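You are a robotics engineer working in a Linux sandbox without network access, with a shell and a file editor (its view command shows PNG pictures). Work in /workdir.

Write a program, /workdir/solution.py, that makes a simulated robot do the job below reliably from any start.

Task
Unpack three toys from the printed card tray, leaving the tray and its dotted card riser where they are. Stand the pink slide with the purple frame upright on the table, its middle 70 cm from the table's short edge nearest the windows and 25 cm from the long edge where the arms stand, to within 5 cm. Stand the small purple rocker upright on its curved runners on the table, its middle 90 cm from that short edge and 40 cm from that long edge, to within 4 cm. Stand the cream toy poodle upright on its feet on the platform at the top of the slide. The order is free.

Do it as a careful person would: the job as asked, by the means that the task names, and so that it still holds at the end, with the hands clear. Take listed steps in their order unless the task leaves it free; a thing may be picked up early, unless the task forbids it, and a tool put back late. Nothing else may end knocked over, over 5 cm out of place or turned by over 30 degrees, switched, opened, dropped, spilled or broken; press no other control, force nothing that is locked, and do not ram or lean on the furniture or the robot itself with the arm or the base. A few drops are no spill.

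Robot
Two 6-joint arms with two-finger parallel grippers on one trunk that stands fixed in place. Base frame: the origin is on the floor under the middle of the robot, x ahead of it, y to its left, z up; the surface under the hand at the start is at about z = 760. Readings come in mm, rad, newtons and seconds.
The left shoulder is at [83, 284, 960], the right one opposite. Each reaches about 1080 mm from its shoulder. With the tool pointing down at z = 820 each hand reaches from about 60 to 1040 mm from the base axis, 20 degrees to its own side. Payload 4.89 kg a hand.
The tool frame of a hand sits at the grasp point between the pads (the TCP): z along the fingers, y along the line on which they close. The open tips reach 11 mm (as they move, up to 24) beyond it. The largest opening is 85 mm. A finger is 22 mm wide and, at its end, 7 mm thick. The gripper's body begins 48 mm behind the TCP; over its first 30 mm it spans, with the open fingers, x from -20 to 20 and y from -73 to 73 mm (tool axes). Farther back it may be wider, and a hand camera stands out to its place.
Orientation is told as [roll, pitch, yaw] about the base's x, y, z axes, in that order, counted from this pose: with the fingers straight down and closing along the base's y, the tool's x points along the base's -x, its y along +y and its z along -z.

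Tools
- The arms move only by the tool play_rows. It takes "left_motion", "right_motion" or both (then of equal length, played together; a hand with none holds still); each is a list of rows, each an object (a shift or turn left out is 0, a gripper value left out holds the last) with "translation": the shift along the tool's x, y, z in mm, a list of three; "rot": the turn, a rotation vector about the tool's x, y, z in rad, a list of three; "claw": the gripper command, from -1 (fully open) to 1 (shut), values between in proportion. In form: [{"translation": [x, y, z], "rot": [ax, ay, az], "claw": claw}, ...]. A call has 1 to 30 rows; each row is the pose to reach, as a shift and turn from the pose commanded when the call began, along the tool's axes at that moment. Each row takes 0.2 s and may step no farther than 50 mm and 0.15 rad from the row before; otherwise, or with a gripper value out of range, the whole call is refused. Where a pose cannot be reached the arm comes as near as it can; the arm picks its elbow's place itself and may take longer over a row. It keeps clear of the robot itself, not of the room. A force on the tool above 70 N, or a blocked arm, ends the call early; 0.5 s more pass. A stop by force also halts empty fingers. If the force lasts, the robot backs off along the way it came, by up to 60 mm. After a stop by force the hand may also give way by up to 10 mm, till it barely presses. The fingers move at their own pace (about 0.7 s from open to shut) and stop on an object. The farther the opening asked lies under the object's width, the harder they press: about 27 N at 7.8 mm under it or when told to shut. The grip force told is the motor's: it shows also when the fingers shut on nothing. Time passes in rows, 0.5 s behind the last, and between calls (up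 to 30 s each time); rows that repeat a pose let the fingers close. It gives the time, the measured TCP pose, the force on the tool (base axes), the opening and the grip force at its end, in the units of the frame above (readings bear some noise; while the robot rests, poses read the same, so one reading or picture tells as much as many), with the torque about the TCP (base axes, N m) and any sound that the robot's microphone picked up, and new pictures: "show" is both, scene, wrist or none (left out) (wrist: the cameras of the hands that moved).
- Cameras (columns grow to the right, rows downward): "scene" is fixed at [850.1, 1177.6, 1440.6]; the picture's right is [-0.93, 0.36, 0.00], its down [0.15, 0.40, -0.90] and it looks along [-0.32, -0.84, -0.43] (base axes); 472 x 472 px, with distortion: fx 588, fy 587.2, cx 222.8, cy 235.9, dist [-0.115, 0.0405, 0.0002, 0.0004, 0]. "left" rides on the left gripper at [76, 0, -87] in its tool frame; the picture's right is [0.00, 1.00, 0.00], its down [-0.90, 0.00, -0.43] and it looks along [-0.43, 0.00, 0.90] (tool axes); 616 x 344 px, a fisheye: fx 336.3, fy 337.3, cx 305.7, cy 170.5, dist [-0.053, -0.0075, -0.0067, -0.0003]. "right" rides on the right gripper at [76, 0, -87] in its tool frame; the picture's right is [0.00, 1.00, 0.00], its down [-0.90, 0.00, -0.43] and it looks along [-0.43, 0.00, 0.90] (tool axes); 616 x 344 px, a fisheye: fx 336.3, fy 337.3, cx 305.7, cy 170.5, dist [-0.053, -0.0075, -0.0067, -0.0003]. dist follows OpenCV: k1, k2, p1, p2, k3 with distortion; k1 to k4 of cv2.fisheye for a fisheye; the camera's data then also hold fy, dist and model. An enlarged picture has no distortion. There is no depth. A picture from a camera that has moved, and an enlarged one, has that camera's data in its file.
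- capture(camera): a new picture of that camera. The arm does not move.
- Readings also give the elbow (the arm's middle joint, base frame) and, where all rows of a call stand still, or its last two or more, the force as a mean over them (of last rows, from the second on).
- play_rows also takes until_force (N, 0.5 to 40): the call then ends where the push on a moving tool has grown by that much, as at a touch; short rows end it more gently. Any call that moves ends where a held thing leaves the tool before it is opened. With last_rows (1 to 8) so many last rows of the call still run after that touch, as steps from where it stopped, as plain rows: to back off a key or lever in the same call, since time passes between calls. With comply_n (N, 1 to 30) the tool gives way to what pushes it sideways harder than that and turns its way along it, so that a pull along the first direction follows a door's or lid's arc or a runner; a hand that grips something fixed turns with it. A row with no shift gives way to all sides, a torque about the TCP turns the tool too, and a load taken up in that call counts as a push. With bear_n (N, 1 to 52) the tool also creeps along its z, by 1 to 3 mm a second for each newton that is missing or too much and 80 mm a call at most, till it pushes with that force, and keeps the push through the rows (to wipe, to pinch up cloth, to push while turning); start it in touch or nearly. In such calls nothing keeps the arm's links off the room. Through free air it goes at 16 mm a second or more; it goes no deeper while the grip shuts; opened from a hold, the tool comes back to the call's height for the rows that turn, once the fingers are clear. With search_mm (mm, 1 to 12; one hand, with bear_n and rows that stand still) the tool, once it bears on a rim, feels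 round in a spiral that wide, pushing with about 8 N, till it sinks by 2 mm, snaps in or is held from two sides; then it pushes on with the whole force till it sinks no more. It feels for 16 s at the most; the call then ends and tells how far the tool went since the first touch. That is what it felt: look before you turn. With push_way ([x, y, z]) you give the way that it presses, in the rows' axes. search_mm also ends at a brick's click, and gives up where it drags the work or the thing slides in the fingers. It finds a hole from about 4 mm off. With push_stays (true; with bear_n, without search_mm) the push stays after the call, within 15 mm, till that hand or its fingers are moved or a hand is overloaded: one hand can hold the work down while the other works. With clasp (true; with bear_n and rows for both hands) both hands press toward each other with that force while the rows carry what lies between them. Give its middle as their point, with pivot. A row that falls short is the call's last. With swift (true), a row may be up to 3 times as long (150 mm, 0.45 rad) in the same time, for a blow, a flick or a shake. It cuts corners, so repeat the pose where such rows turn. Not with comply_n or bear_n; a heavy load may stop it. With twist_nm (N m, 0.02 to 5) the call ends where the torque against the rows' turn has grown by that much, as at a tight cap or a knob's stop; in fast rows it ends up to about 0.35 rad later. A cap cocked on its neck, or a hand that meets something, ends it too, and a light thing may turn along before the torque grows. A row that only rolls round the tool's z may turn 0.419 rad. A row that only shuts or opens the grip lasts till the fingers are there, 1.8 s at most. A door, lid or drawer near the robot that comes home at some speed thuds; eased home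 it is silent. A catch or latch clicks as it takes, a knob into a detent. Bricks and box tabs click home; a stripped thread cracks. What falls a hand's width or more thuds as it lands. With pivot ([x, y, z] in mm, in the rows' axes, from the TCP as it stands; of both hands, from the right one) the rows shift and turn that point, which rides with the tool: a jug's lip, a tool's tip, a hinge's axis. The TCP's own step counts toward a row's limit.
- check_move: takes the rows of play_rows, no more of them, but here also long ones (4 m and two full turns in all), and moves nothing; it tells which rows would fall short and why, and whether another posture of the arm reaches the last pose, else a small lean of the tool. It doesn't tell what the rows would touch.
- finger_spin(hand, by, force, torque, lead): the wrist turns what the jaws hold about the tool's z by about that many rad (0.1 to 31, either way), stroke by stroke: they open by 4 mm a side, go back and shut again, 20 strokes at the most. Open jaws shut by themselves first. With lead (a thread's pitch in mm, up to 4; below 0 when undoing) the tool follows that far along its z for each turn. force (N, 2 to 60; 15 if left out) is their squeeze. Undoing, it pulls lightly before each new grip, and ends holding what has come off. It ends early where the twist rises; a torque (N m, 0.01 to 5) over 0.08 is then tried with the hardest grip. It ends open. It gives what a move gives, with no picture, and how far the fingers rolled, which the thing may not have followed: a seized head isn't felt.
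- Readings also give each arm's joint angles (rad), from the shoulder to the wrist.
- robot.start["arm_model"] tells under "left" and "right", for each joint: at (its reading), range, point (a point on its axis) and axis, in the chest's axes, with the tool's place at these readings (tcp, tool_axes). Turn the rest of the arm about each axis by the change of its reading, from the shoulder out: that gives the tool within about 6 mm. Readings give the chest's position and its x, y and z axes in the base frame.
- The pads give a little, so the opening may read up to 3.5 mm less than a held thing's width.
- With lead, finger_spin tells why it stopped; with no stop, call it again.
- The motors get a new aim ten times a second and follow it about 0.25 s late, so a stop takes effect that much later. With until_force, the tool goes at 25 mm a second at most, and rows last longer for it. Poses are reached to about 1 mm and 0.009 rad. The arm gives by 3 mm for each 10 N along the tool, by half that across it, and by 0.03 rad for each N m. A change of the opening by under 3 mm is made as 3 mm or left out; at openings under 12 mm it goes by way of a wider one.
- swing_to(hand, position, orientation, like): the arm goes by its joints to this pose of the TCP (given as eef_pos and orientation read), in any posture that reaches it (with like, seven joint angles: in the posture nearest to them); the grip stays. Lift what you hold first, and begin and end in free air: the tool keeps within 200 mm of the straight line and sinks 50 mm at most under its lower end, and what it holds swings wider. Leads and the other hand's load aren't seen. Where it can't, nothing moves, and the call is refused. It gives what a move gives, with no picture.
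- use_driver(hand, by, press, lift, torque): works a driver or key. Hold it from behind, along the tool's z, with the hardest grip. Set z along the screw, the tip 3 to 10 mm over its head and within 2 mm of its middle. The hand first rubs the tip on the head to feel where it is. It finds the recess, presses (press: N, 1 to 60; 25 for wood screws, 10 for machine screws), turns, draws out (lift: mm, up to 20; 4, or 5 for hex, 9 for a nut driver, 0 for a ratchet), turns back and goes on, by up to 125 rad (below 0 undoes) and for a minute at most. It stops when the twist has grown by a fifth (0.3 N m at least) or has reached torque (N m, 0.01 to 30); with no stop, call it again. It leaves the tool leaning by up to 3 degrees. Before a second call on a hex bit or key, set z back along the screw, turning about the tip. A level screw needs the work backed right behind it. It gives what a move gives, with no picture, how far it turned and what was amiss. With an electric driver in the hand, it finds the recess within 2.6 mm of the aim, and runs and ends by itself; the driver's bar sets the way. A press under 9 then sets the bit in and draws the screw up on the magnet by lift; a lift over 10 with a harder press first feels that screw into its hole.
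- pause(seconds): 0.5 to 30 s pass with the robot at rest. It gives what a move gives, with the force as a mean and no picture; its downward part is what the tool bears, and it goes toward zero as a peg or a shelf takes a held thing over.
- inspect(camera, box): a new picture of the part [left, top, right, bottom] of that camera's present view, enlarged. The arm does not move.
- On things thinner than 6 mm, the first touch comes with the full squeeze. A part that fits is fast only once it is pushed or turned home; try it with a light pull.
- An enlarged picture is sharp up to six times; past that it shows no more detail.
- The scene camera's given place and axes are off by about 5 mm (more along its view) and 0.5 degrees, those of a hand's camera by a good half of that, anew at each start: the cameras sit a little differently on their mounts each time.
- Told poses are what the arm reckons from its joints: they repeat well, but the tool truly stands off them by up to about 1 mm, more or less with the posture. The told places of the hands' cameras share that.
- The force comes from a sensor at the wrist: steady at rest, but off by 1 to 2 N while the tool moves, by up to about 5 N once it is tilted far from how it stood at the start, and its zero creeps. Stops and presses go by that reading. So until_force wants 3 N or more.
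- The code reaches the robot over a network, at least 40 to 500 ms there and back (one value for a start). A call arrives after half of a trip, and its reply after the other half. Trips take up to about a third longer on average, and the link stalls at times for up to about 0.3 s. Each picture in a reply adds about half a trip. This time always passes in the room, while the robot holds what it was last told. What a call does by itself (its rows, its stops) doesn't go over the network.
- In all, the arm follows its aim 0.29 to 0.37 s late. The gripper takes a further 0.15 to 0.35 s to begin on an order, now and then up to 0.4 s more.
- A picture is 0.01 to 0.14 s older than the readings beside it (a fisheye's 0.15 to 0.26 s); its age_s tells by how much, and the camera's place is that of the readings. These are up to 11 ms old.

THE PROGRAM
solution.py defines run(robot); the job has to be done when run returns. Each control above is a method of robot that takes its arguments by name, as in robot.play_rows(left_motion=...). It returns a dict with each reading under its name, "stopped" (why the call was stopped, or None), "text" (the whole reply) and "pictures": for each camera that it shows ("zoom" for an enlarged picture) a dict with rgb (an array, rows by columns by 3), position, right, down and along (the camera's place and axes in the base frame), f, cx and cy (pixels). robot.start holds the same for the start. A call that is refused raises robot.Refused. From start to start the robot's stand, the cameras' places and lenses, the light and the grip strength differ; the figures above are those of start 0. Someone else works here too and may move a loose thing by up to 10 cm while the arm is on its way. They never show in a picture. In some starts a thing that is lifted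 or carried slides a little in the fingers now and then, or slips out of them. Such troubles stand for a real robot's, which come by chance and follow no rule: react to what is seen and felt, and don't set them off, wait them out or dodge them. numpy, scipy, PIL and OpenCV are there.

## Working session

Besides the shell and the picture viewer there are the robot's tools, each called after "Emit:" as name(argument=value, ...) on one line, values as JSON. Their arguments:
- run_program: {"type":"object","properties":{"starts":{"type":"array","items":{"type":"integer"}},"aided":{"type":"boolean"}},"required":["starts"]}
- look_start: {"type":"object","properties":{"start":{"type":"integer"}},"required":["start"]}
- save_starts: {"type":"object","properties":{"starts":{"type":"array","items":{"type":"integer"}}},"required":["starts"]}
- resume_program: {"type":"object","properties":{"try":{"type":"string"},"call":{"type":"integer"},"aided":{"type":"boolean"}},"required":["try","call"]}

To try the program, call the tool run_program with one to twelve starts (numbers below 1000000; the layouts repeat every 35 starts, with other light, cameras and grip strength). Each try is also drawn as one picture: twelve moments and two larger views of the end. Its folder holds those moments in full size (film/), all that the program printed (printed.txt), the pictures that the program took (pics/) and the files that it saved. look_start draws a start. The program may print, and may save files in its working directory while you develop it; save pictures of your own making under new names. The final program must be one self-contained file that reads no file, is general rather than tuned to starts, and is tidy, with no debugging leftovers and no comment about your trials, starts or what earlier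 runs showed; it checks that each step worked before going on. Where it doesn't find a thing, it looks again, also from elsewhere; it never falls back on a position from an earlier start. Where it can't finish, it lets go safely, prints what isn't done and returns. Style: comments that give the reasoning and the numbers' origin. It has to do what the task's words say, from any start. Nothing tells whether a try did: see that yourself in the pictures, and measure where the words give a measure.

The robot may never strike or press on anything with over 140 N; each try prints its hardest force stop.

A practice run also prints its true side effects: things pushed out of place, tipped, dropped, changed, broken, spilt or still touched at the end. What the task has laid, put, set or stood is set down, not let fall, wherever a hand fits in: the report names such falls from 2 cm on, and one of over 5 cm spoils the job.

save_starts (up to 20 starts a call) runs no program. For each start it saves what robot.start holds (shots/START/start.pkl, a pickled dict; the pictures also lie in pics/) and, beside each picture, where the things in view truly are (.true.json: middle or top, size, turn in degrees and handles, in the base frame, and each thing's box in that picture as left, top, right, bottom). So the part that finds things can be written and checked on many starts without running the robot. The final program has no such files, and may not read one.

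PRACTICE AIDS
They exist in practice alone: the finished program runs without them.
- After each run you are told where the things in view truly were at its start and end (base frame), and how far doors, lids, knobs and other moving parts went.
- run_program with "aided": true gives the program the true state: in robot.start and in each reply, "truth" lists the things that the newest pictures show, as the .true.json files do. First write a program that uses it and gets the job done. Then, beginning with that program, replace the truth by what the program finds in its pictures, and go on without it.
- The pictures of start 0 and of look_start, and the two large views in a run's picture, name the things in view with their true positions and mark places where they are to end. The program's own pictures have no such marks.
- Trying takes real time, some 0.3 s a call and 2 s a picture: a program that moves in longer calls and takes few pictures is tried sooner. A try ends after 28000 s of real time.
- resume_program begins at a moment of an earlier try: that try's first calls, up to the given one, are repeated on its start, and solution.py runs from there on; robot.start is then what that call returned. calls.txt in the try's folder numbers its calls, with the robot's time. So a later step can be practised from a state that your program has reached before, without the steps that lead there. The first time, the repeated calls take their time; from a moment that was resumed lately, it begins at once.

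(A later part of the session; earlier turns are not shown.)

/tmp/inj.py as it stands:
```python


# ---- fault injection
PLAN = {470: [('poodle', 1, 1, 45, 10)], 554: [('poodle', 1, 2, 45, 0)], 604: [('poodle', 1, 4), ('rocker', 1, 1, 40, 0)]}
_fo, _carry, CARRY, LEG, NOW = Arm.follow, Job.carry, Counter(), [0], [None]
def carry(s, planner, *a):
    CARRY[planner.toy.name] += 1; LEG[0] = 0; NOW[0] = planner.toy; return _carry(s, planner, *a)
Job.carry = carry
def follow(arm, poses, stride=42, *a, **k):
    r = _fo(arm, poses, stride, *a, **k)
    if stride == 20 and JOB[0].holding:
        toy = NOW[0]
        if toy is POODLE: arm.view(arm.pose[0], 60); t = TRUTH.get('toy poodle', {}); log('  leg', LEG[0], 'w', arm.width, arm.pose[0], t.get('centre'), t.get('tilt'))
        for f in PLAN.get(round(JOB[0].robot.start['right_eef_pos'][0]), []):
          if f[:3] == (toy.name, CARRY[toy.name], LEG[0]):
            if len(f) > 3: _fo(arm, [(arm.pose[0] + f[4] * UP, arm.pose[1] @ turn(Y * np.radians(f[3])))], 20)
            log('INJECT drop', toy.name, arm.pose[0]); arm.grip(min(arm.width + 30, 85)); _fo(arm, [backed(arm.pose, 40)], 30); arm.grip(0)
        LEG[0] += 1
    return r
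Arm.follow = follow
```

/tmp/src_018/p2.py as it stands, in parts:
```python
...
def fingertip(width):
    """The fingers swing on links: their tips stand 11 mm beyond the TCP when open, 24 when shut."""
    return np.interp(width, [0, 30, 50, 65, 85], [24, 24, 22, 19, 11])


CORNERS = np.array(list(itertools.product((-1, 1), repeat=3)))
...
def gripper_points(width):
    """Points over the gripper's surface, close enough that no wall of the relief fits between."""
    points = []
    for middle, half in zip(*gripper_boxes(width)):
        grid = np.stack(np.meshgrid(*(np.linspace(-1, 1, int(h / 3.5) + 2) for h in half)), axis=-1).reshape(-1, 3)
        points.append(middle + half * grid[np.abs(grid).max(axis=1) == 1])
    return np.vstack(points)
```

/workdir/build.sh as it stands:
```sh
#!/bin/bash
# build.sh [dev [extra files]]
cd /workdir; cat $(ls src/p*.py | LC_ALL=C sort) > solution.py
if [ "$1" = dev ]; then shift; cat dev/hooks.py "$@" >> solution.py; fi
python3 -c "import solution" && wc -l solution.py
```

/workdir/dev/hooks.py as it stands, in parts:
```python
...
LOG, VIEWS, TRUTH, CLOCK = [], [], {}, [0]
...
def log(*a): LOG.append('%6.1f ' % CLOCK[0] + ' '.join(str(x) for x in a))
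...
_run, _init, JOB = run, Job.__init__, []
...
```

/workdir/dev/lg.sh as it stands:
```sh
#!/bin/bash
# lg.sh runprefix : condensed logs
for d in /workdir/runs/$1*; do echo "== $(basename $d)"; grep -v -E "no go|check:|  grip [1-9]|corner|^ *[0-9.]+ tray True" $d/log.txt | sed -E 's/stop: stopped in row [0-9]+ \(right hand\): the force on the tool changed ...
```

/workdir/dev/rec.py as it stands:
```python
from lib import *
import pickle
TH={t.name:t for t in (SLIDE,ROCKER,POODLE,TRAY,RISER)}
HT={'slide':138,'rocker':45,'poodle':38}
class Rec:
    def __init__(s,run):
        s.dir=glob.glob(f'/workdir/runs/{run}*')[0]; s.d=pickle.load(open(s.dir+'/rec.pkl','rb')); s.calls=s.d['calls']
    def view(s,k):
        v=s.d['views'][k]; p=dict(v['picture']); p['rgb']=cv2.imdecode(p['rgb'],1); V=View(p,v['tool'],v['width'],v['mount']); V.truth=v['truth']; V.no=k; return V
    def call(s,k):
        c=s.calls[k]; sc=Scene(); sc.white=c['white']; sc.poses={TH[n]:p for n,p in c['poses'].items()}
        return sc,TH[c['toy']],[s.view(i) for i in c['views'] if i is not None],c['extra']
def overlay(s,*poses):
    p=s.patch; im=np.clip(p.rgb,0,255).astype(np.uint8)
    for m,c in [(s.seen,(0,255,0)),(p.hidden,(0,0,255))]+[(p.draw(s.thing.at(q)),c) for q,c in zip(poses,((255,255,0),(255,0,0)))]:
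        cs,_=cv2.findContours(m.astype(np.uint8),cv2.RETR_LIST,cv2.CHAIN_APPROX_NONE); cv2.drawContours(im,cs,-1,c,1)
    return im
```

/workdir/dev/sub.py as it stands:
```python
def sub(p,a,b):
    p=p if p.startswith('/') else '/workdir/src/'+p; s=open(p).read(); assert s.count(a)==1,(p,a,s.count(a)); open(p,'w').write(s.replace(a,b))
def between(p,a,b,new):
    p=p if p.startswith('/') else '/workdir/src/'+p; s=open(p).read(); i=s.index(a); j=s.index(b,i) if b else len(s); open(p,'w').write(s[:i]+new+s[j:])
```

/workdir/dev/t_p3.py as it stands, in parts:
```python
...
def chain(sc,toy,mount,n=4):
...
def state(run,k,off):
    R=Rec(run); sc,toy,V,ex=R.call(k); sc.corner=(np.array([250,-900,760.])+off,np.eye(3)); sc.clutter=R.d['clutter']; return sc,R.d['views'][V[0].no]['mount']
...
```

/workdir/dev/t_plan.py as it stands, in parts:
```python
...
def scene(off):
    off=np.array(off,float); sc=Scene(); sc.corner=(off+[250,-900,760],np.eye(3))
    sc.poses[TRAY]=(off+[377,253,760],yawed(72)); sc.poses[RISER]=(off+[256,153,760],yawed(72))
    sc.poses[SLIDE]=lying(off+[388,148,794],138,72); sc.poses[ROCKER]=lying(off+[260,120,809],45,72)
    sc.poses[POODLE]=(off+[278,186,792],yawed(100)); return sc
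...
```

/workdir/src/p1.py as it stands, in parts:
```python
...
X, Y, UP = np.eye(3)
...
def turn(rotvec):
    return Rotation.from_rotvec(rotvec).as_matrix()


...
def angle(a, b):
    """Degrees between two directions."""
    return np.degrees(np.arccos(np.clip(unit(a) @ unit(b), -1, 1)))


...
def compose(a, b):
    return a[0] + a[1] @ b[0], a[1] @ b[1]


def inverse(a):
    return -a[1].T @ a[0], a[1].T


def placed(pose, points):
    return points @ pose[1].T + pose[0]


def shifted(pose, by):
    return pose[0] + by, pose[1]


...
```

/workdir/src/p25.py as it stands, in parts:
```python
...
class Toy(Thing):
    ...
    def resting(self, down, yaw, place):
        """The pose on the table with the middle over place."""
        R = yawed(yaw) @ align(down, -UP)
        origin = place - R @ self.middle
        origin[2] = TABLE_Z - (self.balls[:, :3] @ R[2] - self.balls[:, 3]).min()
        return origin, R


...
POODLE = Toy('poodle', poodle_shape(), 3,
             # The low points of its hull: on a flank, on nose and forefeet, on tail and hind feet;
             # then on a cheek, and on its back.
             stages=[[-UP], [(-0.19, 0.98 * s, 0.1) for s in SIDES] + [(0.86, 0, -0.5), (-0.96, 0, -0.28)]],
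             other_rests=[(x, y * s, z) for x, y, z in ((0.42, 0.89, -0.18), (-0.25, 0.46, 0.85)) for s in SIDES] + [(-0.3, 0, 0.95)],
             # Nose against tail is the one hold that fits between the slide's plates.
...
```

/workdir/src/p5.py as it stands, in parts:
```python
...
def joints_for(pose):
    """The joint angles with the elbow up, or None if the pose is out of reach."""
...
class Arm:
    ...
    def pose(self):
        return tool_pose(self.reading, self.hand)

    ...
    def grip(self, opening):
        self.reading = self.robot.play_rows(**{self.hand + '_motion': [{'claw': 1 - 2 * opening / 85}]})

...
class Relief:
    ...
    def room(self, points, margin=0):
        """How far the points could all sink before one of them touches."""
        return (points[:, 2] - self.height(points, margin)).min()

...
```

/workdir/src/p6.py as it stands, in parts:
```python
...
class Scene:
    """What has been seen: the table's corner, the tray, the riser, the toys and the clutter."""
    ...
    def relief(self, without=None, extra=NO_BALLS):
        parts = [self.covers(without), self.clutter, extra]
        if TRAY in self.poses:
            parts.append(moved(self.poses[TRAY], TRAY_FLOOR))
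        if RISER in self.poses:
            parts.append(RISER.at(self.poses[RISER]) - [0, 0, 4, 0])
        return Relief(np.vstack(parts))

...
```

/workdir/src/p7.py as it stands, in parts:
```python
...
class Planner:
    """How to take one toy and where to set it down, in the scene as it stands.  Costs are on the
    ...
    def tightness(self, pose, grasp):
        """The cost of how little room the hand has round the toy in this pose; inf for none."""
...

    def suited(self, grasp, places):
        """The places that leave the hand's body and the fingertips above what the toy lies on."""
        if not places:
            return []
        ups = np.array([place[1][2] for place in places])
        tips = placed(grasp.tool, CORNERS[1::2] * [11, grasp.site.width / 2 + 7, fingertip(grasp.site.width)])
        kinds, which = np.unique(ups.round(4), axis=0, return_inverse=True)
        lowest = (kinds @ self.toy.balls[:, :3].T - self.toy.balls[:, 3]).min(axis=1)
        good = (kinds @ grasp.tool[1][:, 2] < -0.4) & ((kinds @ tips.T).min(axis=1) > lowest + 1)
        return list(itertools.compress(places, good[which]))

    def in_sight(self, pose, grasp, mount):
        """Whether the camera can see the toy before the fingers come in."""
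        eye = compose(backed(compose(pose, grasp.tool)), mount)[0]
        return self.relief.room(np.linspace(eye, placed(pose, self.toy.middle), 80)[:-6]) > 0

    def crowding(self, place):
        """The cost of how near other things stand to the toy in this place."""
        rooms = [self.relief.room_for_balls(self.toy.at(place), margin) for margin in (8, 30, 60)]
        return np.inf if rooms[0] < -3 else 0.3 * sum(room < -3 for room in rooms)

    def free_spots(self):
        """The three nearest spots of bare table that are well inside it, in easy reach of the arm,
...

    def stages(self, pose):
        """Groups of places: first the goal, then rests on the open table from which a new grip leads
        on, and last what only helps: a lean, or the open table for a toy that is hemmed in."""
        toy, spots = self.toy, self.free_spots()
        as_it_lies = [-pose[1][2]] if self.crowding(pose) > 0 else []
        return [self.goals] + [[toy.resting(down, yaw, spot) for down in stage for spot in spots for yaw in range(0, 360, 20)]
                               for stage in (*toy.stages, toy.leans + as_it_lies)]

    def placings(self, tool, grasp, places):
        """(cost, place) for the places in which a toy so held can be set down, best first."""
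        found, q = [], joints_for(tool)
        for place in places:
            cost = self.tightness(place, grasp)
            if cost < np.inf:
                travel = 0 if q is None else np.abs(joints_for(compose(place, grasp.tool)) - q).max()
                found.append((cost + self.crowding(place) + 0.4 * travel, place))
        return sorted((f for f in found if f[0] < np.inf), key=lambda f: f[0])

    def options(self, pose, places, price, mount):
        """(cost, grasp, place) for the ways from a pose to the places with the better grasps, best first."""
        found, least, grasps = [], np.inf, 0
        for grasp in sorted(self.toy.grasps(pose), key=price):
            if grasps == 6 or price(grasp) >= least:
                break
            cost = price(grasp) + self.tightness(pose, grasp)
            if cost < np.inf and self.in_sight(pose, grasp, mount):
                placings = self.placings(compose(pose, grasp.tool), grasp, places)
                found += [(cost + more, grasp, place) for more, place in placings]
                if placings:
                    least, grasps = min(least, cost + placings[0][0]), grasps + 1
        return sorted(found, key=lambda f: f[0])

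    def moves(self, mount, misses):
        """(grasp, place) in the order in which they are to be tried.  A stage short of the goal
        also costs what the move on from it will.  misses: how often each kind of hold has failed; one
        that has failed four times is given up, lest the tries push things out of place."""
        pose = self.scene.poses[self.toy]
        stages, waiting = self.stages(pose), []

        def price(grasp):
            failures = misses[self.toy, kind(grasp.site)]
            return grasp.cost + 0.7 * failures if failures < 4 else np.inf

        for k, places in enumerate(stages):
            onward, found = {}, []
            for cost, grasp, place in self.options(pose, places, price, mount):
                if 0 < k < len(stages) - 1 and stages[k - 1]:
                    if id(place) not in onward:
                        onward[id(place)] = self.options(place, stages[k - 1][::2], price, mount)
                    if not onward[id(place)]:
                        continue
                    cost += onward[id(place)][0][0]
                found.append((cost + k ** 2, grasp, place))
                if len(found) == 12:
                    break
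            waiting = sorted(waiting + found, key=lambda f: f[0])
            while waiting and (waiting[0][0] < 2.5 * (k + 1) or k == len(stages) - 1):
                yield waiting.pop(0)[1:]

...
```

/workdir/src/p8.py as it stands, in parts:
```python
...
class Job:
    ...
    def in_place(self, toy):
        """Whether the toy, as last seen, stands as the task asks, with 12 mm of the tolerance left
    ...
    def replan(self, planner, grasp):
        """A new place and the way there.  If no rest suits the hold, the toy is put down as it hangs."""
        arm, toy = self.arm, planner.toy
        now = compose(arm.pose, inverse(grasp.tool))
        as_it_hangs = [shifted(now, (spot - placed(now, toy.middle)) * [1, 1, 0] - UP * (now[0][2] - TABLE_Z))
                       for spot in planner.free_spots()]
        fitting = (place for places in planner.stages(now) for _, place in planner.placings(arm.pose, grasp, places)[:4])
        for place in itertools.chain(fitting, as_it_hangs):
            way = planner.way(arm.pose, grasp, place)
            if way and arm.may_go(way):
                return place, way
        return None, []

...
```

```bash
cd /workdir/dev && python3 - <<'E'
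from sub import *
between('p7.py','    def suited(','    def in_sight','''    def suits(self, grasp, pose):
        """A quick test: whether the hand's body and the fingertips stay above what the toy lies on."""
        up, toy, width = pose[1][2], self.toy, grasp.site.width
        tips = placed(grasp.tool, CORNERS[1::2] * [11, width / 2 + 7, fingertip(width)])
        return grasp.tool[1][:, 2] @ up < -0.4 and (tips @ up).min() > (toy.balls[:, :3] @ up - toy.balls[:, 3]).min() + 1

''')
between('p7.py',"    def stages(self, pose):","    def moves(",'''    def stages(self, pose):
        """First the goal, then rests on the open table from which a new grip leads on, and last what
        only helps: a lean, or the open table for a toy that is hemmed in.  Each stage has a list of
        places for each of its ways to lie."""
        toy, spots = self.toy, self.free_spots()
        as_it_lies = [-pose[1][2]] if self.crowding(pose) > 0 else []
        stages = [[self.goals]] + [[[toy.resting(down, yaw, spot) for spot in spots for yaw in range(0, 360, 20)]
                                    for down in downs] for downs in (*toy.stages, toy.leans + as_it_lies)]
        return [list(filter(None, stage)) for stage in stages]

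    def placings(self, tool, grasp, stage):
        """(cost, place) for the places in which a toy so held can be set down, best first."""
        found, q = [], joints_for(tool)
        for place in itertools.chain(*(places for places in stage if self.suits(grasp, places[0]))):
            cost = self.tightness(place, grasp)
            if cost < np.inf:
                travel = 0 if q is None else np.abs(joints_for(compose(place, grasp.tool)) - q).max()
                found.append((cost + self.crowding(place) + 0.4 * travel, place))
        return sorted((f for f in found if f[0] < np.inf), key=lambda f: f[0])

    def options(self, pose, stage, price, mount, enough=6):
        """(cost, grasp, place) for the ways from a pose to a stage with the better grasps, best first."""
        found, least, grasps = [], np.inf, 0
        for grasp in sorted(self.toy.grasps(pose), key=price):
            if grasps == enough or price(grasp) >= least:
                break
            if not (any(self.suits(grasp, places[0]) for places in stage) and self.suits(grasp, pose)):
                continue
            cost = price(grasp) + self.tightness(pose, grasp)
            if cost < np.inf and self.in_sight(pose, grasp, mount):
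                placings = self.placings(compose(pose, grasp.tool), grasp, stage)
                found += [(cost + more, grasp, place) for more, place in placings]
                if placings:
                    least, grasps = min(least, cost + placings[0][0]), grasps + 1
        return sorted(found, key=lambda f: f[0])

''')
sub('p7.py',"for k, places in enumerate(stages):","for k, stage in enumerate(stages):")
sub('p7.py',"self.options(pose, places, price, mount):\n","self.options(pose, stage, price, mount):\n")
sub('p7.py',"self.options(place, stages[k - 1][::2], price, mount)","self.options(place, [places[::2] for places in stages[k - 1]], price, mount, 2)")
sub('p8.py',"for places in planner.stages(now) for _, place in planner.placings(arm.pose, grasp, places)[:4]","for stage in planner.stages(now) for _, place in planner.placings(arm.pose, grasp, stage)[:4]")
E
OMP_NUM_THREADS=1 timeout 500 python3 t_p3.py | tail -n +2
```

```text
018_start100 [388. 180. 778.] y[ 0 10  0] w21 c1.3 t1.5/0.5 [ 1  0 -1]@[ 468 -124] | y[ 0 10  0] w23 c1.4 t0.4/0.0 [ 0  0 -1]@[ 500 -390] | y[10  0  0] w46 c0.8 t0.0/0.2 GOAL 5s
018_start102 [537.  85. 777.] y[10  1  3] w45 c1.2 t0.8/0.4 [0 0 1]@[ 775 -141] | y[-4 -9  3] w23 c3.3 t0.8/0.0 [-1  0  0]@[ 549 -334] | y[ 0 10  0] w23 c1.7 t0.4/0.0 [ 0  0 -1]@[ 540 -350] | y[10  0  0] w46 c0.4 t0.0/0.7 GOAL 5s
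017_start27 [549. 109. 774.] y[  0   2 -10] w39 c1.6 t0.9/0.4 [ 0 -1  0]@[ 751 -134] | y[9 4 1] w43 c3.5 t0.8/0.0 [ 0  0 -1]@[ 780 -230] | y[10  0  0] w46 c0.4 t0.0/0.7 GOAL 4s
018_start101 [ 656. -168.  858.] y[-9  1 -5] w47 c2.0 t1.6/0.4 [ 0 -1  0]@[ 839 -327] | y[-10   2   0] w46 c3.5 t0.4/0.0 [ 0  0 -1]@[ 830 -470] | y[10  0  0] w46 c0.4 t0.0/0.7 GOAL 4s
014_start20 [279. 128. 803.] y[10 -2 -2] w23 c3.4 t0.4/0.0 [ 0  0 -1]@[ 730 -200] | y[10  0  0] w46 c0.4 t0.0/0.7 GOAL 2s
014_start20 [660. 112. 771.] y[-10   2   0] w46 c3.1 t0.8/0.1 [ 0  0 -1]@[ 730 -200] | y[10  0  0] w46 c0.4 t0.0/0.7 GOAL 2s
014_start21 [ 605. -130.  771.] y[10 -2 -2] w23 c3.4 t0.4/0.0 [ 0  0 -1]@[ 740 -280] | y[10  0  0] w46 c0.4 t0.0/0.7 GOAL 3s
014_start22 [783. 165. 771.] y[-8 -2  5] w23 c3.9 t0.4/0.1 [ 0  0 -1]@[ 590 -350] | y[10  0  0] w46 c0.8 t0.0/0.2 GOAL 2s
```

```bash
cd /workdir && cat > dev/drops.py <<'E'


# ---- repeated random drops of one toy on its way to its goal
VICTIM, DROPS = %s
_fo, _carry, _bring, NOW, RNG = Arm.follow, Job.carry, Job.bring, {'left': DROPS, 'at': None}, []
def carry(s, planner, grasp, place, way):
    if not RNG: RNG.append(np.random.default_rng(int(s.robot.start['right_eef_pos'][0] * 10)))
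    final = any(place is g for g in planner.goals)
    NOW.update(leg=0, at=RNG[0].integers(1, 2 + (len(way) - 2) // 6) if final and planner.toy is VICTIM and NOW['left'] else None)
    log('  aim', 'GOAL' if final else (-place[1][2]).round(2).tolist(), place[0][:2])
    return _carry(s, planner, grasp, place, way)
Job.carry = carry
def follow(arm, poses, stride=42, *a, **k):
    r = _fo(arm, poses, stride, *a, **k)
    if stride == 20 and JOB[0].holding:
        if NOW['leg'] == NOW['at']:
            g = RNG[0]; NOW['left'] -= 1; NOW['at'] = None
            p = arm.pose[0] + [*g.uniform(-25, 25, 2), 25]
            for _ in range(20):
                w = g.uniform(0, 2 * np.pi); R = arm.pose[1] @ turn(np.array([np.cos(w), np.sin(w), 0]) * np.radians(g.uniform(28, 48)))
                if joints_for((p, R)) is not None and JOB[0].scene.relief(VICTIM).room(placed((p, R), gripper_points(75)), 8) > 6: break
            else: R = arm.pose[1]
            _fo(arm, [shifted(arm.pose, 25 * UP), (p, R)], 20)
            log('INJECT drop', arm.pose[0]); arm.grip(min(arm.width + 28, 85)); _fo(arm, [shifted(arm.pose, 50 * UP)], 30); arm.grip(0)
            JOB[0].misses.clear()
        NOW['leg'] += 1
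    return r
Arm.follow = follow
def bring(s, toy):
    r = _bring(s, toy)
    for _ in range(DROPS):
        before = NOW['left']
        if toy is not VICTIM or s.in_place(toy): break
        r = _bring(s, toy)
        if NOW['left'] == before: break
    return r
Job.bring = bring
_identify = Scene.identify
def identify(s, toy, *a):
    r = _identify(s, toy, *a)
    if r is not None and toy is VICTIM: LOG[-1] += ' d%%s' %% (-r[1][2]).round(2).tolist()
    return r
Scene.identify = identify
E
python3 -c "open('/tmp/inj.py','w').write(open('dev/drops.py').read() % 'POODLE, 5')"; ./build.sh dev /tmp/inj.py
```

```text
1673 solution.py
```

Emit:
run_program(starts=[29,210], aided=true)

```text
start 29: the program ran to its end; ended at 2248 s after 1059 calls; force stops 0; side effects: puppy was dropped, not set down; picture: runs/021_start29/film.png
truly, at the start (base frame, mm): toy rocker middle [360.0, 120.0, 809.0], turned 72.0 degrees; marble table centre top [780.0, 110.0, 760.0], turned 90.0 degrees; toy slide middle [488.0, 148.0, 794.0], turned 72.0 degrees; marble table window end top [700.0, -430.0, 760.0], turned 90.0 degrees; toy poodle middle [378.0, 187.0, 811.0], turned -80.0 degrees; slide platform top [490.0, 211.0, 794.0], turned 72.0 degrees; tray front flap middle [613.0, 219.0, 771.0], turned to 14.0 degrees (shut 0.0, open 85.0); cut plastic tie middle [518.0, 347.0, 765.0], turned 90.0 degrees; cut plastic tie middle [529.0, 375.0, 765.0], turned 90.0 degrees; printed card tray middle [476.0, 253.0, 808.0], turned 72.0 degrees; cut plastic tie middle [523.0, 410.0, 765.0], turned 90.0 degrees; cut plastic tie middle [543.0, 440.0, 765.0], turned 90.0 degrees; tray side flap middle [550.0, 501.0, 792.0], turned to 41.0 degrees (shut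 0.0, open 85.0); tray front tab middle [673.0, 452.0, 774.0], turned to 38.0 degrees (shut 0.0, open 85.0); cut plastic tie middle [449.0, 420.0, 765.0], turned 90.0 degrees; tray corner tab middle [414.0, 524.0, 817.0], turned to 30.0 degrees (shut 0.0, open 85.0)
truly, at the end (base frame, mm): toy rocker middle [741.0, -3.0, 783.0], turned 27.0 degrees; marble table centre top [780.0, 110.0, 760.0], turned 90.0 degrees; toy slide middle [594.0, -205.0, 829.0], turned 45.0 degrees; marble table window end top [700.0, -430.0, 760.0], turned 90.0 degrees; toy poodle middle [637.0, -161.0, 865.0], turned -136.0 degrees; slide platform top [637.0, -162.0, 847.0], turned 45.0 degrees; blue dress doll head middle [723.0, -400.0, 774.0], turned to 0.9 degrees (shut 0.0, open 50.0); blue dress doll left arm middle [759.0, -384.0, 769.0], turned to -18.9 degrees (shut 0.0, open 170.0); blue dress doll left hair lock middle [743.0, -386.0, 762.0], turned to 0.0 degrees (shut 0.0, open 80.0); blue dress doll left hair lock end middle [763.0, -380.0, 763.0], turned to -0.0 degrees (shut 0.0, open 130.0); blue dress doll middle [760.0, -400.0, 773.0], turned 90.0 degrees; blue dress doll left leg middle [797.0, -392.0, 784.0], turned to 37.0 degrees (shut 0.0, open 90.0); blue dress doll right leg middle [797.0, -408.0, 785.0], turned to 39.0 degrees (shut 0.0, open 90.0); blue dress doll right arm middle [759.0, -416.0, 769.0], turned to -18.7 degrees (shut 0.0, open 170.0); blue dress doll right hair lock middle [743.0, -420.0, 762.0], turned to -0.0 degrees (shut 0.0, open 80.0); blue dress doll right hair lock end middle [765.0, -433.0, 763.0], turned to 0.0 degrees (shut 0.0, open 130.0)
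truly, parts that move: tray front flap turns from 0 (shut) to 85 (open) degrees: 14 at the start, 14 to 14.2 on the way, 14.2 at the end; tray side flap turns from 0 (shut) to 85 (open) degrees: 41 at the start, 41 to 41.1 on the way, 41.1 at the end; tray front tab turns from 0 (shut) to 85 (open) degrees: 38 at the start, 38 to 38 on the way, 38 at the end; tray corner tab turns from 0 (shut) to 85 (open) degrees: 30 at the start, 30 to 30 on the way, 30 at the end; blue dress doll head turns from 0 (shut) to 50 (open) degrees: 0.9 at the start, 0.9 to 0.9 on the way, 0.9 at the end; blue dress doll right hair lock end turns from 0 (shut) to 130 (open) degrees: 0 at the start, 0 to 0 on the way, 0 at the end; blue dress doll right hair lock turns from 0 (shut) to 80 (open) degrees: -0 at the start, -0 to -0 on the way, -0 at the end; blue dress doll right arm turns from 0 (shut) to 170 (open) degrees: -18.7 at the start, -18.7 to -18.7 on the way, -18.7 at the end
All three toys stand where they should.

start 210: the program ran to its end; ended at 2118 s after 1040 calls; force stops 0; side effects: puppy was dropped, not set down; picture: runs/021_start210/film.png
truly, at the start (base frame, mm): toy rocker middle [260.0, 120.0, 809.0], turned 72.0 degrees; marble table centre top [680.0, 110.0, 760.0], turned 90.0 degrees; toy slide middle [388.0, 148.0, 794.0], turned 72.0 degrees; marble table window end top [600.0, -430.0, 760.0], turned 90.0 degrees; toy poodle middle [278.0, 186.0, 811.0], turned -80.0 degrees; slide platform top [390.0, 211.0, 794.0], turned 72.0 degrees; big doll head middle [746.0, 372.0, 775.0], turned to -0.0 degrees (shut 0.0, open 50.0); red dress doll head middle [873.0, 270.0, 870.0], turned to 0.3 degrees (shut 0.0, open 50.0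); tray front tab middle [573.0, 452.0, 774.0], turned to 38.0 degrees (shut 0.0, open 85.0); red dress doll right arm middle [895.0, 257.0, 876.0], turned to 45.5 degrees (shut 0.0, open 170.0); big doll left arm middle [814.0, 420.0, 773.0], turned to -2.0 degrees (shut 0.0, open 170.0); big doll middle [817.0, 393.0, 775.0], turned 103.0 degrees; red dress doll left arm middle [896.0, 274.0, 849.0], turned to 44.2 degrees (shut 0.0, open 170.0); red dress doll middle [889.0, 258.0, 858.0], turned 84.0 degrees; big doll right arm middle [827.0, 367.0, 772.0], turned to -4.0 degrees (shut 0.0, open 170.0); toy swing middle [901.0, 250.0, 865.0], turned 100.0 degrees
truly, at the end (base frame, mm): toy rocker middle [650.0, 4.0, 783.0], turned 60.0 degrees; marble table centre top [680.0, 110.0, 760.0], turned 90.0 degrees; toy slide middle [499.0, -196.0, 829.0], turned 45.0 degrees; marble table window end top [600.0, -430.0, 760.0], turned 90.0 degrees; toy poodle middle [541.0, -154.0, 865.0], turned -136.0 degrees; slide platform top [542.0, -153.0, 847.0], turned 45.0 degrees; blue dress doll head middle [623.0, -400.0, 774.0], turned to 0.9 degrees (shut 0.0, open 50.0); blue dress doll left arm middle [659.0, -384.0, 769.0], turned to -18.9 degrees (shut 0.0, open 170.0); blue dress doll left hair lock middle [643.0, -386.0, 762.0], turned to 0.0 degrees (shut 0.0, open 80.0); blue dress doll left hair lock end middle [663.0, -380.0, 763.0], turned to -0.0 degrees (shut 0.0, open 130.0); blue dress doll left leg middle [697.0, -392.0, 784.0], turned to 37.0 degrees (shut 0.0, open 90.0); blue dress doll middle [660.0, -400.0, 773.0], turned 90.0 degrees; blue dress doll right leg middle [696.0, -408.0, 785.0], turned to 39.0 degrees (shut 0.0, open 90.0); blue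 dress doll right arm middle [659.0, -416.0, 769.0], turned to -18.7 degrees (shut 0.0, open 170.0); blue dress doll right hair lock middle [643.0, -420.0, 762.0], turned to -0.0 degrees (shut 0.0, open 80.0); blue dress doll right hair lock end middle [665.0, -434.0, 763.0], turned to 0.0 degrees (shut 0.0, open 130.0)
truly, parts that move: big doll head turns from 0 (shut) to 50 (open) degrees: -0 at the start, -0 to -0 on the way, -0 at the end; red dress doll head turns from 0 (shut) to 50 (open) degrees: 0.3 at the start, 0.3 to 0.3 on the way, 0.3 at the end; tray front tab turns from 0 (shut) to 85 (open) degrees: 38 at the start, 38 to 38 on the way, 38 at the end; red dress doll right arm turns from 0 (shut) to 170 (open) degrees: 45.5 at the start, 45.5 to 45.5 on the way, 45.5 at the end; big doll left arm turns from 0 (shut) to 170 (open) degrees: -2 at the start, -2 to -2 on the way, -2 at the end; red dress doll left arm turns from 0 (shut) to 170 (open) degrees: 44.2 at the start, 44.2 to 44.2 on the way, 44.2 at the end; big doll right arm turns from 0 (shut) to 170 (open) degrees: -4 at the start, -4 to -4 on the way, -4 at the end; tray corner tab turns from 0 (shut) to 85 (open) degrees: 30 at the start, 30 to 30 on the way, 30 at the end
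All three toys stand where they should.
```

```bash
cd /workdir; dev/lg.sh 021_start 150 | awk '/==/{p=0;print} /INJECT/{p=1} p' | grep -E "==|INJECT|identify.*poodle|PICK|SET|aim|grip 0|stop|NO MOVE|replan" | sed -E 's/identify @[0-9]+ poodle [0-9]/id/; s/ x \[[^]]*\]//; s/PICK poodle site/PICK/; s/poodle //; s/^ *([0-9]+)\.[0-9]/\1/' | grep -v "grip 0 -> 0.0" | head -150
```

```text
== 021_start210
420 INJECT drop [536.3 -8.6 876.5]
449 id c0.21 [599 60 771] y-149 t95 | err [-1 -2 1] y+0 t95/96 d[-0.19, -0.98, 0.1]
529 PICK 1 w22.7 y [10. -2. -2.] z [-3. -7. -6.] c3.4 False
563 id c0.63 [608 65 771] y-125 t95 | err [0 0 1] y+0 t95/96 d[-0.19, -0.98, 0.1]
578 grip 0 -> 21.2 31.9 z 789.7
578 PICK 1 w23.0 y [ 9. -2. -4.] z [-4. -7. -6.] c3.6 True
578 aim [-0.0, -0.0, -1.0] [ 729. -107.]
600 SET True [ 729 -107 779] y180 t0 
636 id c0.15 [ 730 -107 779] y-178 t0 | err [0 0 0] y-2 t0/0 d[0.0, -0.0, -1.0]
648 grip 0 -> 46.1 31.7 z 793.8
648 PICK 0 w46.0 y [10. 0. 0.] z [ 0. -0. -10.] c0.4 True
648 aim GOAL [ 541.8 -155.4]
658 INJECT drop [ 545.2 -172.5 961.4]
698 id c0.05 NONE at [ 543.4 -179.9 867. ]
738 id c0.08 [ 333 -384 771] y92 t95 | err [-1 0 1] y-2 t95/96 d[-0.19, -0.98, 0.1]
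786 PICK 1 w22.7 y [10. -2. -2.] z [-3. -7. -6.] c3.4 False
814 id c0.11 [ 327 -392 771] y97 t95 | err [-1 1 1] y-1 t95/96 d[-0.19, -0.98, 0.1]
829 grip 0 -> 20.9 32.4 z 789.5
829 PICK 1 w23.0 y [ 9. -2. -4.] z [-4. -7. -6.] c3.6 True
829 aim [-0.0, -0.0, -1.0] [ 409. -467.]
843 SET True [ 409 -466 780] y40 t0 
869 id c0.19 [ 409 -466 779] y44 t0 | err [0 1 0] y+1 t0/0 d[0.0, 0.0, -1.0]
889 grip 0 -> 46.1 32.2 z 793.4
889 PICK 0 w46.0 y [10. 0. 0.] z [ 0. -0. -10.] c0.4 True
889 aim GOAL [ 542.1 -154.5]
900 INJECT drop [ 547.4 -159.2 970.2]
928 id c0.13 NONE at [ 554.8 -165.4 867. ]
968 id c0.11 [ 383 -374 771] y145 t95 | err [0 0 1] y+2 t95/96 d[-0.19, 0.98, 0.1]
1011 grip 0 -> 47.3 31.7 z 787.7
1011 PICK 1 w47.2 y [8. 1. 6.] z [-2. 10. 1.] c1.3 True
1011 aim [-0.19, 0.98, 0.1] [ 498.3 -370.2]
1018 SET True [ 490 -387 771] y152 t95 
1056 id c0.11 [ 489 -387 771] y151 t95 | err [0 1 1] y+0 t95/96 d[-0.19, 0.98, 0.1]
1069 grip 0 -> 20.9 32.1 z 789.5
1069 PICK 1 w22.7 y [10. 2. -2.] z [-3. 7. -6.] c3.4 True
1069 aim [-0.0, -0.0, -1.0] [ 489. -467.]
1085 SET True [ 489 -467 781] y120 t0 
1114 id c0.08 [ 489 -467 779] y118 t0 | err [-1 0 0] y-1 t0/0 d[-0.0, -0.0, -1.0]
1127 grip 0 -> 46.1 32.3 z 793.6
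1127 PICK 0 w46.0 y [10. 0. 0.] z [ 0. -0. -10.] c0.4 True
1127 aim GOAL [ 541.6 -153.8]
1142 INJECT drop [ 563.9 -161.1 970.6]
1183 id c0.11 NONE at [ 566.9 -153.9 867. ]
1224 id c0.07 [803 -48 771] y97 t95 | err [-1 0 1] y+1 t95/96 d[-0.19, 0.98, 0.1]
1264 grip 0 -> 20.9 31.6 z 789.9
1268 PICK 1 w45.3 y [10. 2. 2.] z [-1. 9. -4.] c3.4 False
1298 id c0.09 [818 -50 771] y129 t95 | err [0 1 1] y+1 t95/96 d[-0.19, 0.98, 0.1]
1312 grip 0 -> 20.9 31.4 z 792.4
1315 PICK 1 w45.7 y [10. 2. -0.] z [-2. 9. -4.] c3.5 False
1348 id c0.09 [829 -45 771] y165 t95 | err [0 1 1] y+1 t95/96 d[-0.19, 0.98, 0.1]
1366 PICK 1 w22.7 y [10. 2. -2.] z [-3. 7. -6.] c3.4 False
1399 id c0.11 [839 -41 771] y145 t95 | err [0 0 1] y+0 t95/96 d[-0.19, 0.98, 0.1]
1413 grip 0 -> 47.6 32.0 z 787.9
1413 PICK 1 w47.2 y [8. 1. 6.] z [-2. 10. 1.] c1.3 True
1413 aim [-0.19, 0.98, 0.1] [732. -88.]
1422 SET True [ 729 -106 772] y172 t95 
1464 id c0.10 [ 729 -106 771] y172 t95 | err [0 1 1] y+1 t95/96 d[-0.19, 0.98, 0.1]
1478 grip 0 -> 21.2 31.9 z 791.1
1478 PICK 1 w23.0 y [-9. -2. 4.] z [-4. 7. -6.] c3.6 True
1478 aim [-0.0, -0.0, -1.0] [ 649. -267.]
1496 SET True [ 648 -266 778] y20 t0 
1519 id c0.14 [ 648 -265 779] y17 t0 | err [1 0 0] y+1 t0/0 d[-0.0, 0.0, -1.0]
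1543 grip 0 -> 46.1 31.8 z 794.2
1543 PICK 0 w46.0 y [10. 0. 0.] z [ 0. -0. -10.] c0.4 True
1543 aim GOAL [ 541.6 -153.8]
1552 INJECT drop [ 548.7 -154. 971.6]
1580 id c0.09 NONE at [ 542.7 -162.7 867. ]
1620 id c0.79 NONE at [ 626. -398.1 790. ]
1641 id c0.72 NONE at [291.7 55. 790. ]
1678 id c0.75 NONE at [795.6 333. 790. ]
1748 id c0.11 [703 36 771] y34 t95 | err [0 1 1] y+0 t95/96 d[-0.19, -0.98, 0.1]
1799 PICK 1 w22.7 y [10. -2. -2.] z [-3. -7. -6.] c3.4 False
1835 id c0.11 [693 42 771] y49 t95 | err [-1 0 1] y+0 t95/96 d[-0.19, -0.98, 0.1]
1848 grip 0 -> 38.9 31.4 z 788.5
1848 PICK 1 w38.8 y [ -2. -1. -10.] z [ -2. -10. 1.] c1.6 True
1848 aim [-0.19, -0.98, 0.1] [ 686. -168.]
1859 SET True [ 689 -187 771] y8 t95 
1894 id c0.09 [ 689 -187 771] y8 t95 | err [0 1 1] y-1 t95/96 d[-0.19, -0.98, 0.1]
1914 grip 0 -> 20.9 31.7 z 789.4
1914 PICK 1 w23.0 y [ 9. -2. -4.] z [-4. -7. -6.] c3.6 True
1914 aim [-0.0, -0.0, -1.0] [ 649. -267.]
1929 SET True [ 649 -267 779] y20 t0 
1955 id c0.12 [ 649 -267 779] y25 t0 | err [1 0 0] y+2 t0/0 d[0.0, -0.0, -1.0]
1976 grip 0 -> 46.1 31.7 z 793.1
1976 PICK 0 w46.0 y [10. 0. 0.] z [ 0. -0. -10.] c0.4 True
1976 aim GOAL [ 541.6 -153.8]
1993 SET True [ 541 -155 865] y45 t0 
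2018 id c0.15 [ 542 -155 866] y45 t0 | err [ 1 -1 1] y+1 t0/0 d[-0.0, -0.0, -1.0]
2115 id c0.15 [ 542 -155 866] y45 t0 | err [ 1 -1 1] y+1 t0/0 d[0.0, -0.0, -1.0]
== 021_start29
397 INJECT drop [575.4 141.2 854.5]
430 id c0.34 [559 138 773] y96 t95 | err [0 0 0] y+1 t95/96 d[-0.19, 0.98, 0.1]
479 PICK 1 w23.0 y [-9. -2. 4.] z [-4. 7. -6.] c3.6 False
517 id c0.37 [560 138 773] y96 t95 | err [1 0 0] y+1 t95/96 d[-0.19, 0.98, 0.1]
533 grip 0 -> 21.1 22.7 z 791.8
533 PICK 1 w23.0 y [-9. -2. 4.] z [-4. 7. -6.] c3.6 True
533 aim [-0.0, -0.0, -1.0] [ 785. -195.]
555 SET True [ 785 -195 779] y0 t0 
588 id c0.13 [ 784 -196 779] y-2 t0 | err [ 0 -1 0] y+1 t0/0 d[0.0, -0.0, -1.0]
602 grip 0 -> 45.9 22.9 z 794.0
602 PICK 0 w46.0 y [10. 0. 0.] z [ 0. -0. -10.] c0.4 True
602 aim GOAL [ 639. -160.]
609 INJECT drop [ 728.6 -180.9 969.9]
650 id c0.09 NONE at [ 736.9 -184.1 780. ]
695 id c0.79 NONE at [ 788.8 -399.2 790. ]
725 id c0.03 NONE at [481.8 25.5 790. ]
757 id c0.76 NONE at [ 732. -396. 790.]
823 id c0.74 NONE at [ 794.8 -399.7 790. ]
859 id c0.73 NONE at [ 728.6 -364.5 790. ]
895 id c0.75 NONE at [ 707.4 -396.8 790. ]
964 id c0.31 [ 593 -258 777] y-127 t59 | err [0 0 0] y+2 t59/60 d[0.86, -0.0, -0.5]
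1045 grip 0 -> 46.2 22.8 z 787.4
1045 PICK 1 w46.0 y [-5. 2. -9.] z [ 9. 0. -5.] c1.6 True
1045 aim [0.86, -0.0, -0.5] [ 597.8 -384.3]
1054 SET True [ 585 -395 776] y-139 t60 
1081 id c0.17 [ 585 -395 777] y-143 t59 | err [0 0 0] y+0 t59/60 d[0.86, 0.0, -0.5]
1095 grip 0 -> 23.3 22.8 z 789.1
1095 PICK 1 w22.6 y [ 0. 10. 0.] z [ 9. 0. -5.] c1.4 True
1095 aim [-0.0, -0.0, -1.0] [ 505. -395.]
1110 SET True [ 505 -395 779] y-60 t0 
1145 id c0.17 [ 505 -395 779] y-59 t0 | err [0 0 0] y+0 t0/0 d[0.0, -0.0, -1.0]
1160 grip 0 -> 45.9 22.9 z 793.7
1160 PICK 0 w46.0 y [10. 0. 0.] z [ 0. -0. -10.] c0.4 True
1160 aim GOAL [ 638.5 -160.1]
1169 INJECT drop [ 592.9 -255. 923.5]
1206 id c0.09 NONE at [ 592.2 -264.2 780. ]
1251 id c0.11 [ 530 -456 771] y-27 t95 | err [0 1 1] y+0 t95/96 d[-0.19, -0.98, 0.1]
1297 grip 0 -> 21.5 22.5 z 789.5
1297 PICK 1 w22.7 y [10. -2. -2.] z [-3. -7. -6.] c3.4 True
1297 aim [-0.0, -0.0, -1.0] [ 545. -435.]
1314 SET True [ 545 -435 778] y0 t0 
1349 id c0.18 [ 545 -435 779] y4 t0 | err [0 0 0] y+1 t0/0 d[0.0, -0.0, -1.0]
1373 grip 0 -> 45.9 23.2 z 794.0
1373 PICK 0 w46.0 y [10. 0. 0.] z [ 0. -0. -10.] c0.4 True
1373 aim GOAL [ 637.7 -160.5]
1384 INJECT drop [ 648.7 -173.3 960.2]
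1412 id c0.16 NONE at [ 642.1 -167.6 867. ]
1457 id c0.84 NONE at [ 727. -403.3 790. ]
1486 id c0.39 NONE at [420.9 48.9 790. ]
1500 id c0.55 NONE at [851.7 366.4 790. ]
1568 id c0.82 NONE at [ 730.2 -363.1 790. ]
1602 id c0.10 [837 82 771] y-173 t95 | err [0 0 1] y+1 t95/96 d[-0.19, 0.98, 0.1]
1651 grip 0 -> 44.4 22.8 z 786.5
1651 PICK 1 w45.7 y [10. 2. -0.] z [-2. 9. -4.] c3.1 True
1651 aim [-0.0, -0.0, -1.0] [ 785. -195.]
1670 SET True [ 785 -195 779] y20 t0 
1700 id c0.16 [ 786 -196 779] y14 t0 | err [0 0 0] y+1 t0/0 d[-0.0, 0.0, -1.0]
1713 grip 0 -> 45.9 23.1 z 793.7
1713 PICK 0 w46.0 y [10. 0. 0.] z [ 0. -0. -10.] c0.4 True
```

```bash
cd /workdir && ls runs/021_start29 | head -20; grep -il "drop" runs/021_start29/*.txt runs/021_start29/*.json 2>/dev/null; grep -h -i -E "thud|drop|fell" runs/021_start210/calls.txt | cut -c1-160 | head; echo; grep -h -E "thud|INJECT" runs/014*/log.txt runs/016*/log.txt runs/017*/log.txt runs/021_start210/log.txt | cut -c1-70; dev/lg.sh 021_start210 170 | grep -B3 "PICK.*False" | grep -v -E "^--|identify" | head -30
```

```text
calls.txt
film
film.png
log.txt
pics
printed.txt
rec.pkl
solution.py
runs/021_start29/log.txt

 105.4 INJECT drop slide [529  50 862] y72 t90 
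 107.2    #63 heard: thud
 362.8 INJECT drop rocker [644 -58 805] y61 t39 
 460.0 INJECT drop poodle [279 137 826] y100 t0 
 132.9 INJECT drop slide [624 -78 858] y67 t59 
 280.2 INJECT drop rocker [309  70 834] y72 t89 
 465.6 INJECT drop poodle [ 598 -170  932] y41 t0 
 468.1    #228 heard: thud
 112.3 INJECT drop slide [488 147 847] y73 t90 
 324.5 INJECT drop rocker [469 149 809] y73 t89 
 670.3 INJECT drop poodle [631  11 837] y74 t0 
 366.6 INJECT drop poodle [327.5 187.1 840.7]
 240.5 INJECT drop rocker [628.7 -43.4 830.9]
 334.7 INJECT drop poodle [433.7  83.9 825.8]
 110.4 INJECT drop slide [687.5  46.4 871.1]
 155.0    #88 heard: thud
 427.9 INJECT drop poodle [ 587.3 -206.   935.9]
 535.9 INJECT drop poodle [555.7 131.5 838.7]
 322.7 INJECT drop poodle [577.5  13.9 850.9]
 203.1 INJECT drop rocker [461.8  85.6 822.5]
 472.0 INJECT drop poodle [ 601.4 -220.   936.8]
 420.7 INJECT drop [536.3  -8.6 876.5]
 658.4 INJECT drop [ 545.2 -172.5  961.4]
 900.5 INJECT drop [ 547.4 -159.2  970.2]
1142.5 INJECT drop [ 563.9 -161.1  970.6]
1552.7 INJECT drop [ 548.7 -154.   971.6]
1554.4    #767 heard: thud
 223.2 SET rocker True [608 14 778] y40 t90 
 265.7 confirm @20 rocker c0.24 [644 -21 778] y34 t90 | err [-12 3 1] y-4 t90/89
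 265.7 PICK rocker site 1 w42.4 y [10. 0. 0.] z [ 0. 8. -6.] x [-0. 6. 8.] c0.7 False
 520.7 confirm @35 poodle c0.07 [600 62 771] y-150 t95 | err [0 0 1] y-1 t95/96
 526.0 grip 0 -> 0.0 25.6 z 789.9
 529.7 PICK poodle site 1 w22.7 y [10. -2. -2.] z [-3. -7. -6.] x [-0. 6. -8.] c3.4 False
 776.5 confirm @43 poodle c0.07 [ 334 -384 771] y92 t95 | err [0 0 1] y-2 t95/96
 782.1 grip 0 -> 0.0 22.6 z 791.7
 786.1 PICK poodle site 1 w22.7 y [10. -2. -2.] z [-3. -7. -6.] x [-0. 6. -8.] c3.4 False
1258.9 confirm @59 poodle c0.06 [801 -49 771] y95 t95 | err [-3 -1 1] y-1 t95/96
1264.0 grip 0 -> 20.9 31.6 z 789.9
1268.1 PICK poodle site 1 w45.3 y [10. 2. 2.] z [-1. 9. -4.] x [-2. 4. 9.] c3.4 False
1306.8 confirm @61 poodle c0.06 [816 -52 771] y127 t95 | err [-2 -1 1] y-1 t95/96
1312.3 grip 0 -> 20.9 31.4 z 792.4
1315.9 PICK poodle site 1 w45.7 y [10. 2. -0.] z [-2. 9. -4.] x [-1. 4. 9.] c3.5 False
1356.8 confirm @63 poodle c0.08 [826 -49 771] y167 t95 | err [-3 -3 1] y+3 t95/96
1362.3 grip 0 -> 0.0 23.8 z 789.8
1366.0 PICK poodle site 1 w22.7 y [10. 2. -2.] z [-3. 7. -6.] x [0. 6. 8.] c3.4 False
1791.0 confirm @76 poodle c0.08 [706 33 771] y34 t95 | err [ 3 -2 1] y+0 t95/96
1796.2 grip 0 -> 0.0 25.4 z 789.9
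1799.8 PICK poodle site 1 w22.7 y [10. -2. -2.] z [-3. -7. -6.] x [ 0. -6. 8.] c3.4 False
```

```bash
cd /workdir/dev && cat > /tmp/pp.py <<'E'
import sys; sys.path.insert(0,'/workdir/dev')
from t_p3 import *
sc,m=state('018_start102',39,(50,0,0)); pl=Planner(sc,POODLE,[])
P=np.array([500,0,760.]); side=POODLE.resting(POODLE.rests[1],0,P)
B=POODLE.balls
for name,d in (('up',-UP),('nose',POODLE.rests[3]),('sit',POODLE.rests[4])):
    tgt=POODLE.resting(d,0,P); print(name); n=0
    for g in sorted(POODLE.grasps(side),key=lambda g:g.cost)[::2]:
        if pl.suits(g,tgt) and pl.suits(g,side):
            p=placed(inverse(g.tool),B[:,:3]); p[:,2]-=fingertip(g.site.width)
            pe=np.hypot(np.maximum(np.abs(p[:,0])-11,0),np.maximum(p[:,2],0))/B[:,3]
            out=[]
            for s in (-1,1):
                r=s*p[:,1]+B[:,3]*np.sqrt(np.maximum(1-pe**2,0))-99*(pe>=1); k=np.flatnonzero(r>r.max()-1)
                out.append([tuple(p[i,::2].round().astype(int).tolist()) for i in k][:4])
            print(' c%.2f w%.1f y%s tilt %d->%d'%(g.cost,g.site.width,(g.site.closing*10).round(),angle(g.tool[1][:,2],POODLE.rests[1]),angle(g.tool[1][:,2],d)),out); n+=1
            if n==9: break
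E
python3 /tmp/pp.py
```

```text
up
 c3.11 w45.7 y[-10.   2.   0.] tilt 30->64 [[(6, -11)], [(9, -4)]]
 c3.30 w45.7 y[-10.   2.   0.] tilt 44->50 [[(4, -10)], [(8, -4)]]
 c3.37 w44.9 y[10. -2. -2.] tilt 30->65 [[(-6, -3)], [(-8, -13)]]
 c3.37 w45.3 y[-10.   2.  -2.] tilt 30->65 [[(-4, -5)], [(4, -2)]]
 c3.41 w22.7 y[10. -2. -2.] tilt 44->51 [[(-1, 1), (-3, -1)], [(1, -1)]]
 c3.46 w45.7 y[-10.   2.   0.] tilt 30->64 [[(6, -7)], [(9, 0)]]
 c3.50 w45.7 y[-10.   2.   0.] tilt 30->64 [[(-1, -7)], [(2, 0)]]
 c3.58 w45.3 y[-10.   2.  -2.] tilt 30->65 [[(3, -9)], [(11, -6)]]
 c3.62 w23.0 y[ 9. -2. -4.] tilt 44->54 [[(-1, 0), (-4, -1)], [(-1, -3)]]
nose
 c3.03 w45.7 y[-5.  0. -9.] tilt 45->57 [[(-3, -1)], [(-1, -8), (5, 1)]]
 c3.66 w44.2 y[-4. -0. -9.] tilt 45->57 [[(-4, 1), (-1, -1)], [(1, -11), (8, -1)]]
 c3.90 w31.0 y[ -0.  -1. -10.] tilt 45->62 [[(-3, 2), (10, -6)], [(-1, -8), (5, 2)]]
 c4.77 w30.3 y[ -0.  -1. -10.] tilt 45->62 [[(10, -1)], [(-1, -3)]]
 c4.89 w28.9 y[ -2.  -1. -10.] tilt 45->59 [[(-4, 7), (10, -2)], [(-3, -1)]]
sit
 c2.01 w39.1 y[ -0.  -1. -10.] tilt 15->66 [[(-2, -8), (1, -7)], [(0, -3)]]
 c2.28 w37.0 y[ 3. -2. -9.] tilt 15->65 [[(-11, -10), (14, 2)], [(-1, -4)]]
 c2.30 w39.1 y[ -0.  -1. -10.] tilt 15->66 [[(-9, -7), (-6, -5)], [(-7, -2)]]
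 c2.36 w39.1 y[ -0.  -1. -10.] tilt 30->52 [[(-8, -10), (-6, -8)], [(-7, -5)]]
 c2.43 w39.1 y[ -0.  -1. -10.] tilt 44->39 [[(-6, -10), (-5, -7)], [(-6, -4)]]
 c2.51 w38.8 y[ -2.  -1. -10.] tilt 30->54 [[(1, -5), (3, -2)], [(6, -10), (-2, -2)]]
 c2.59 w39.1 y[ -0.  -1. -10.] tilt 15->66 [[(-2, -5), (1, -3)], [(0, 0)]]
 c2.67 w38.5 y[  1.  -1. -10.] tilt 15->65 [[(-2, -7)], [(3, -2)]]
 c2.75 w39.1 y[ -0.  -1. -10.] tilt 30->52 [[(-8, -6), (-6, -4)], [(-7, -1)]]
```

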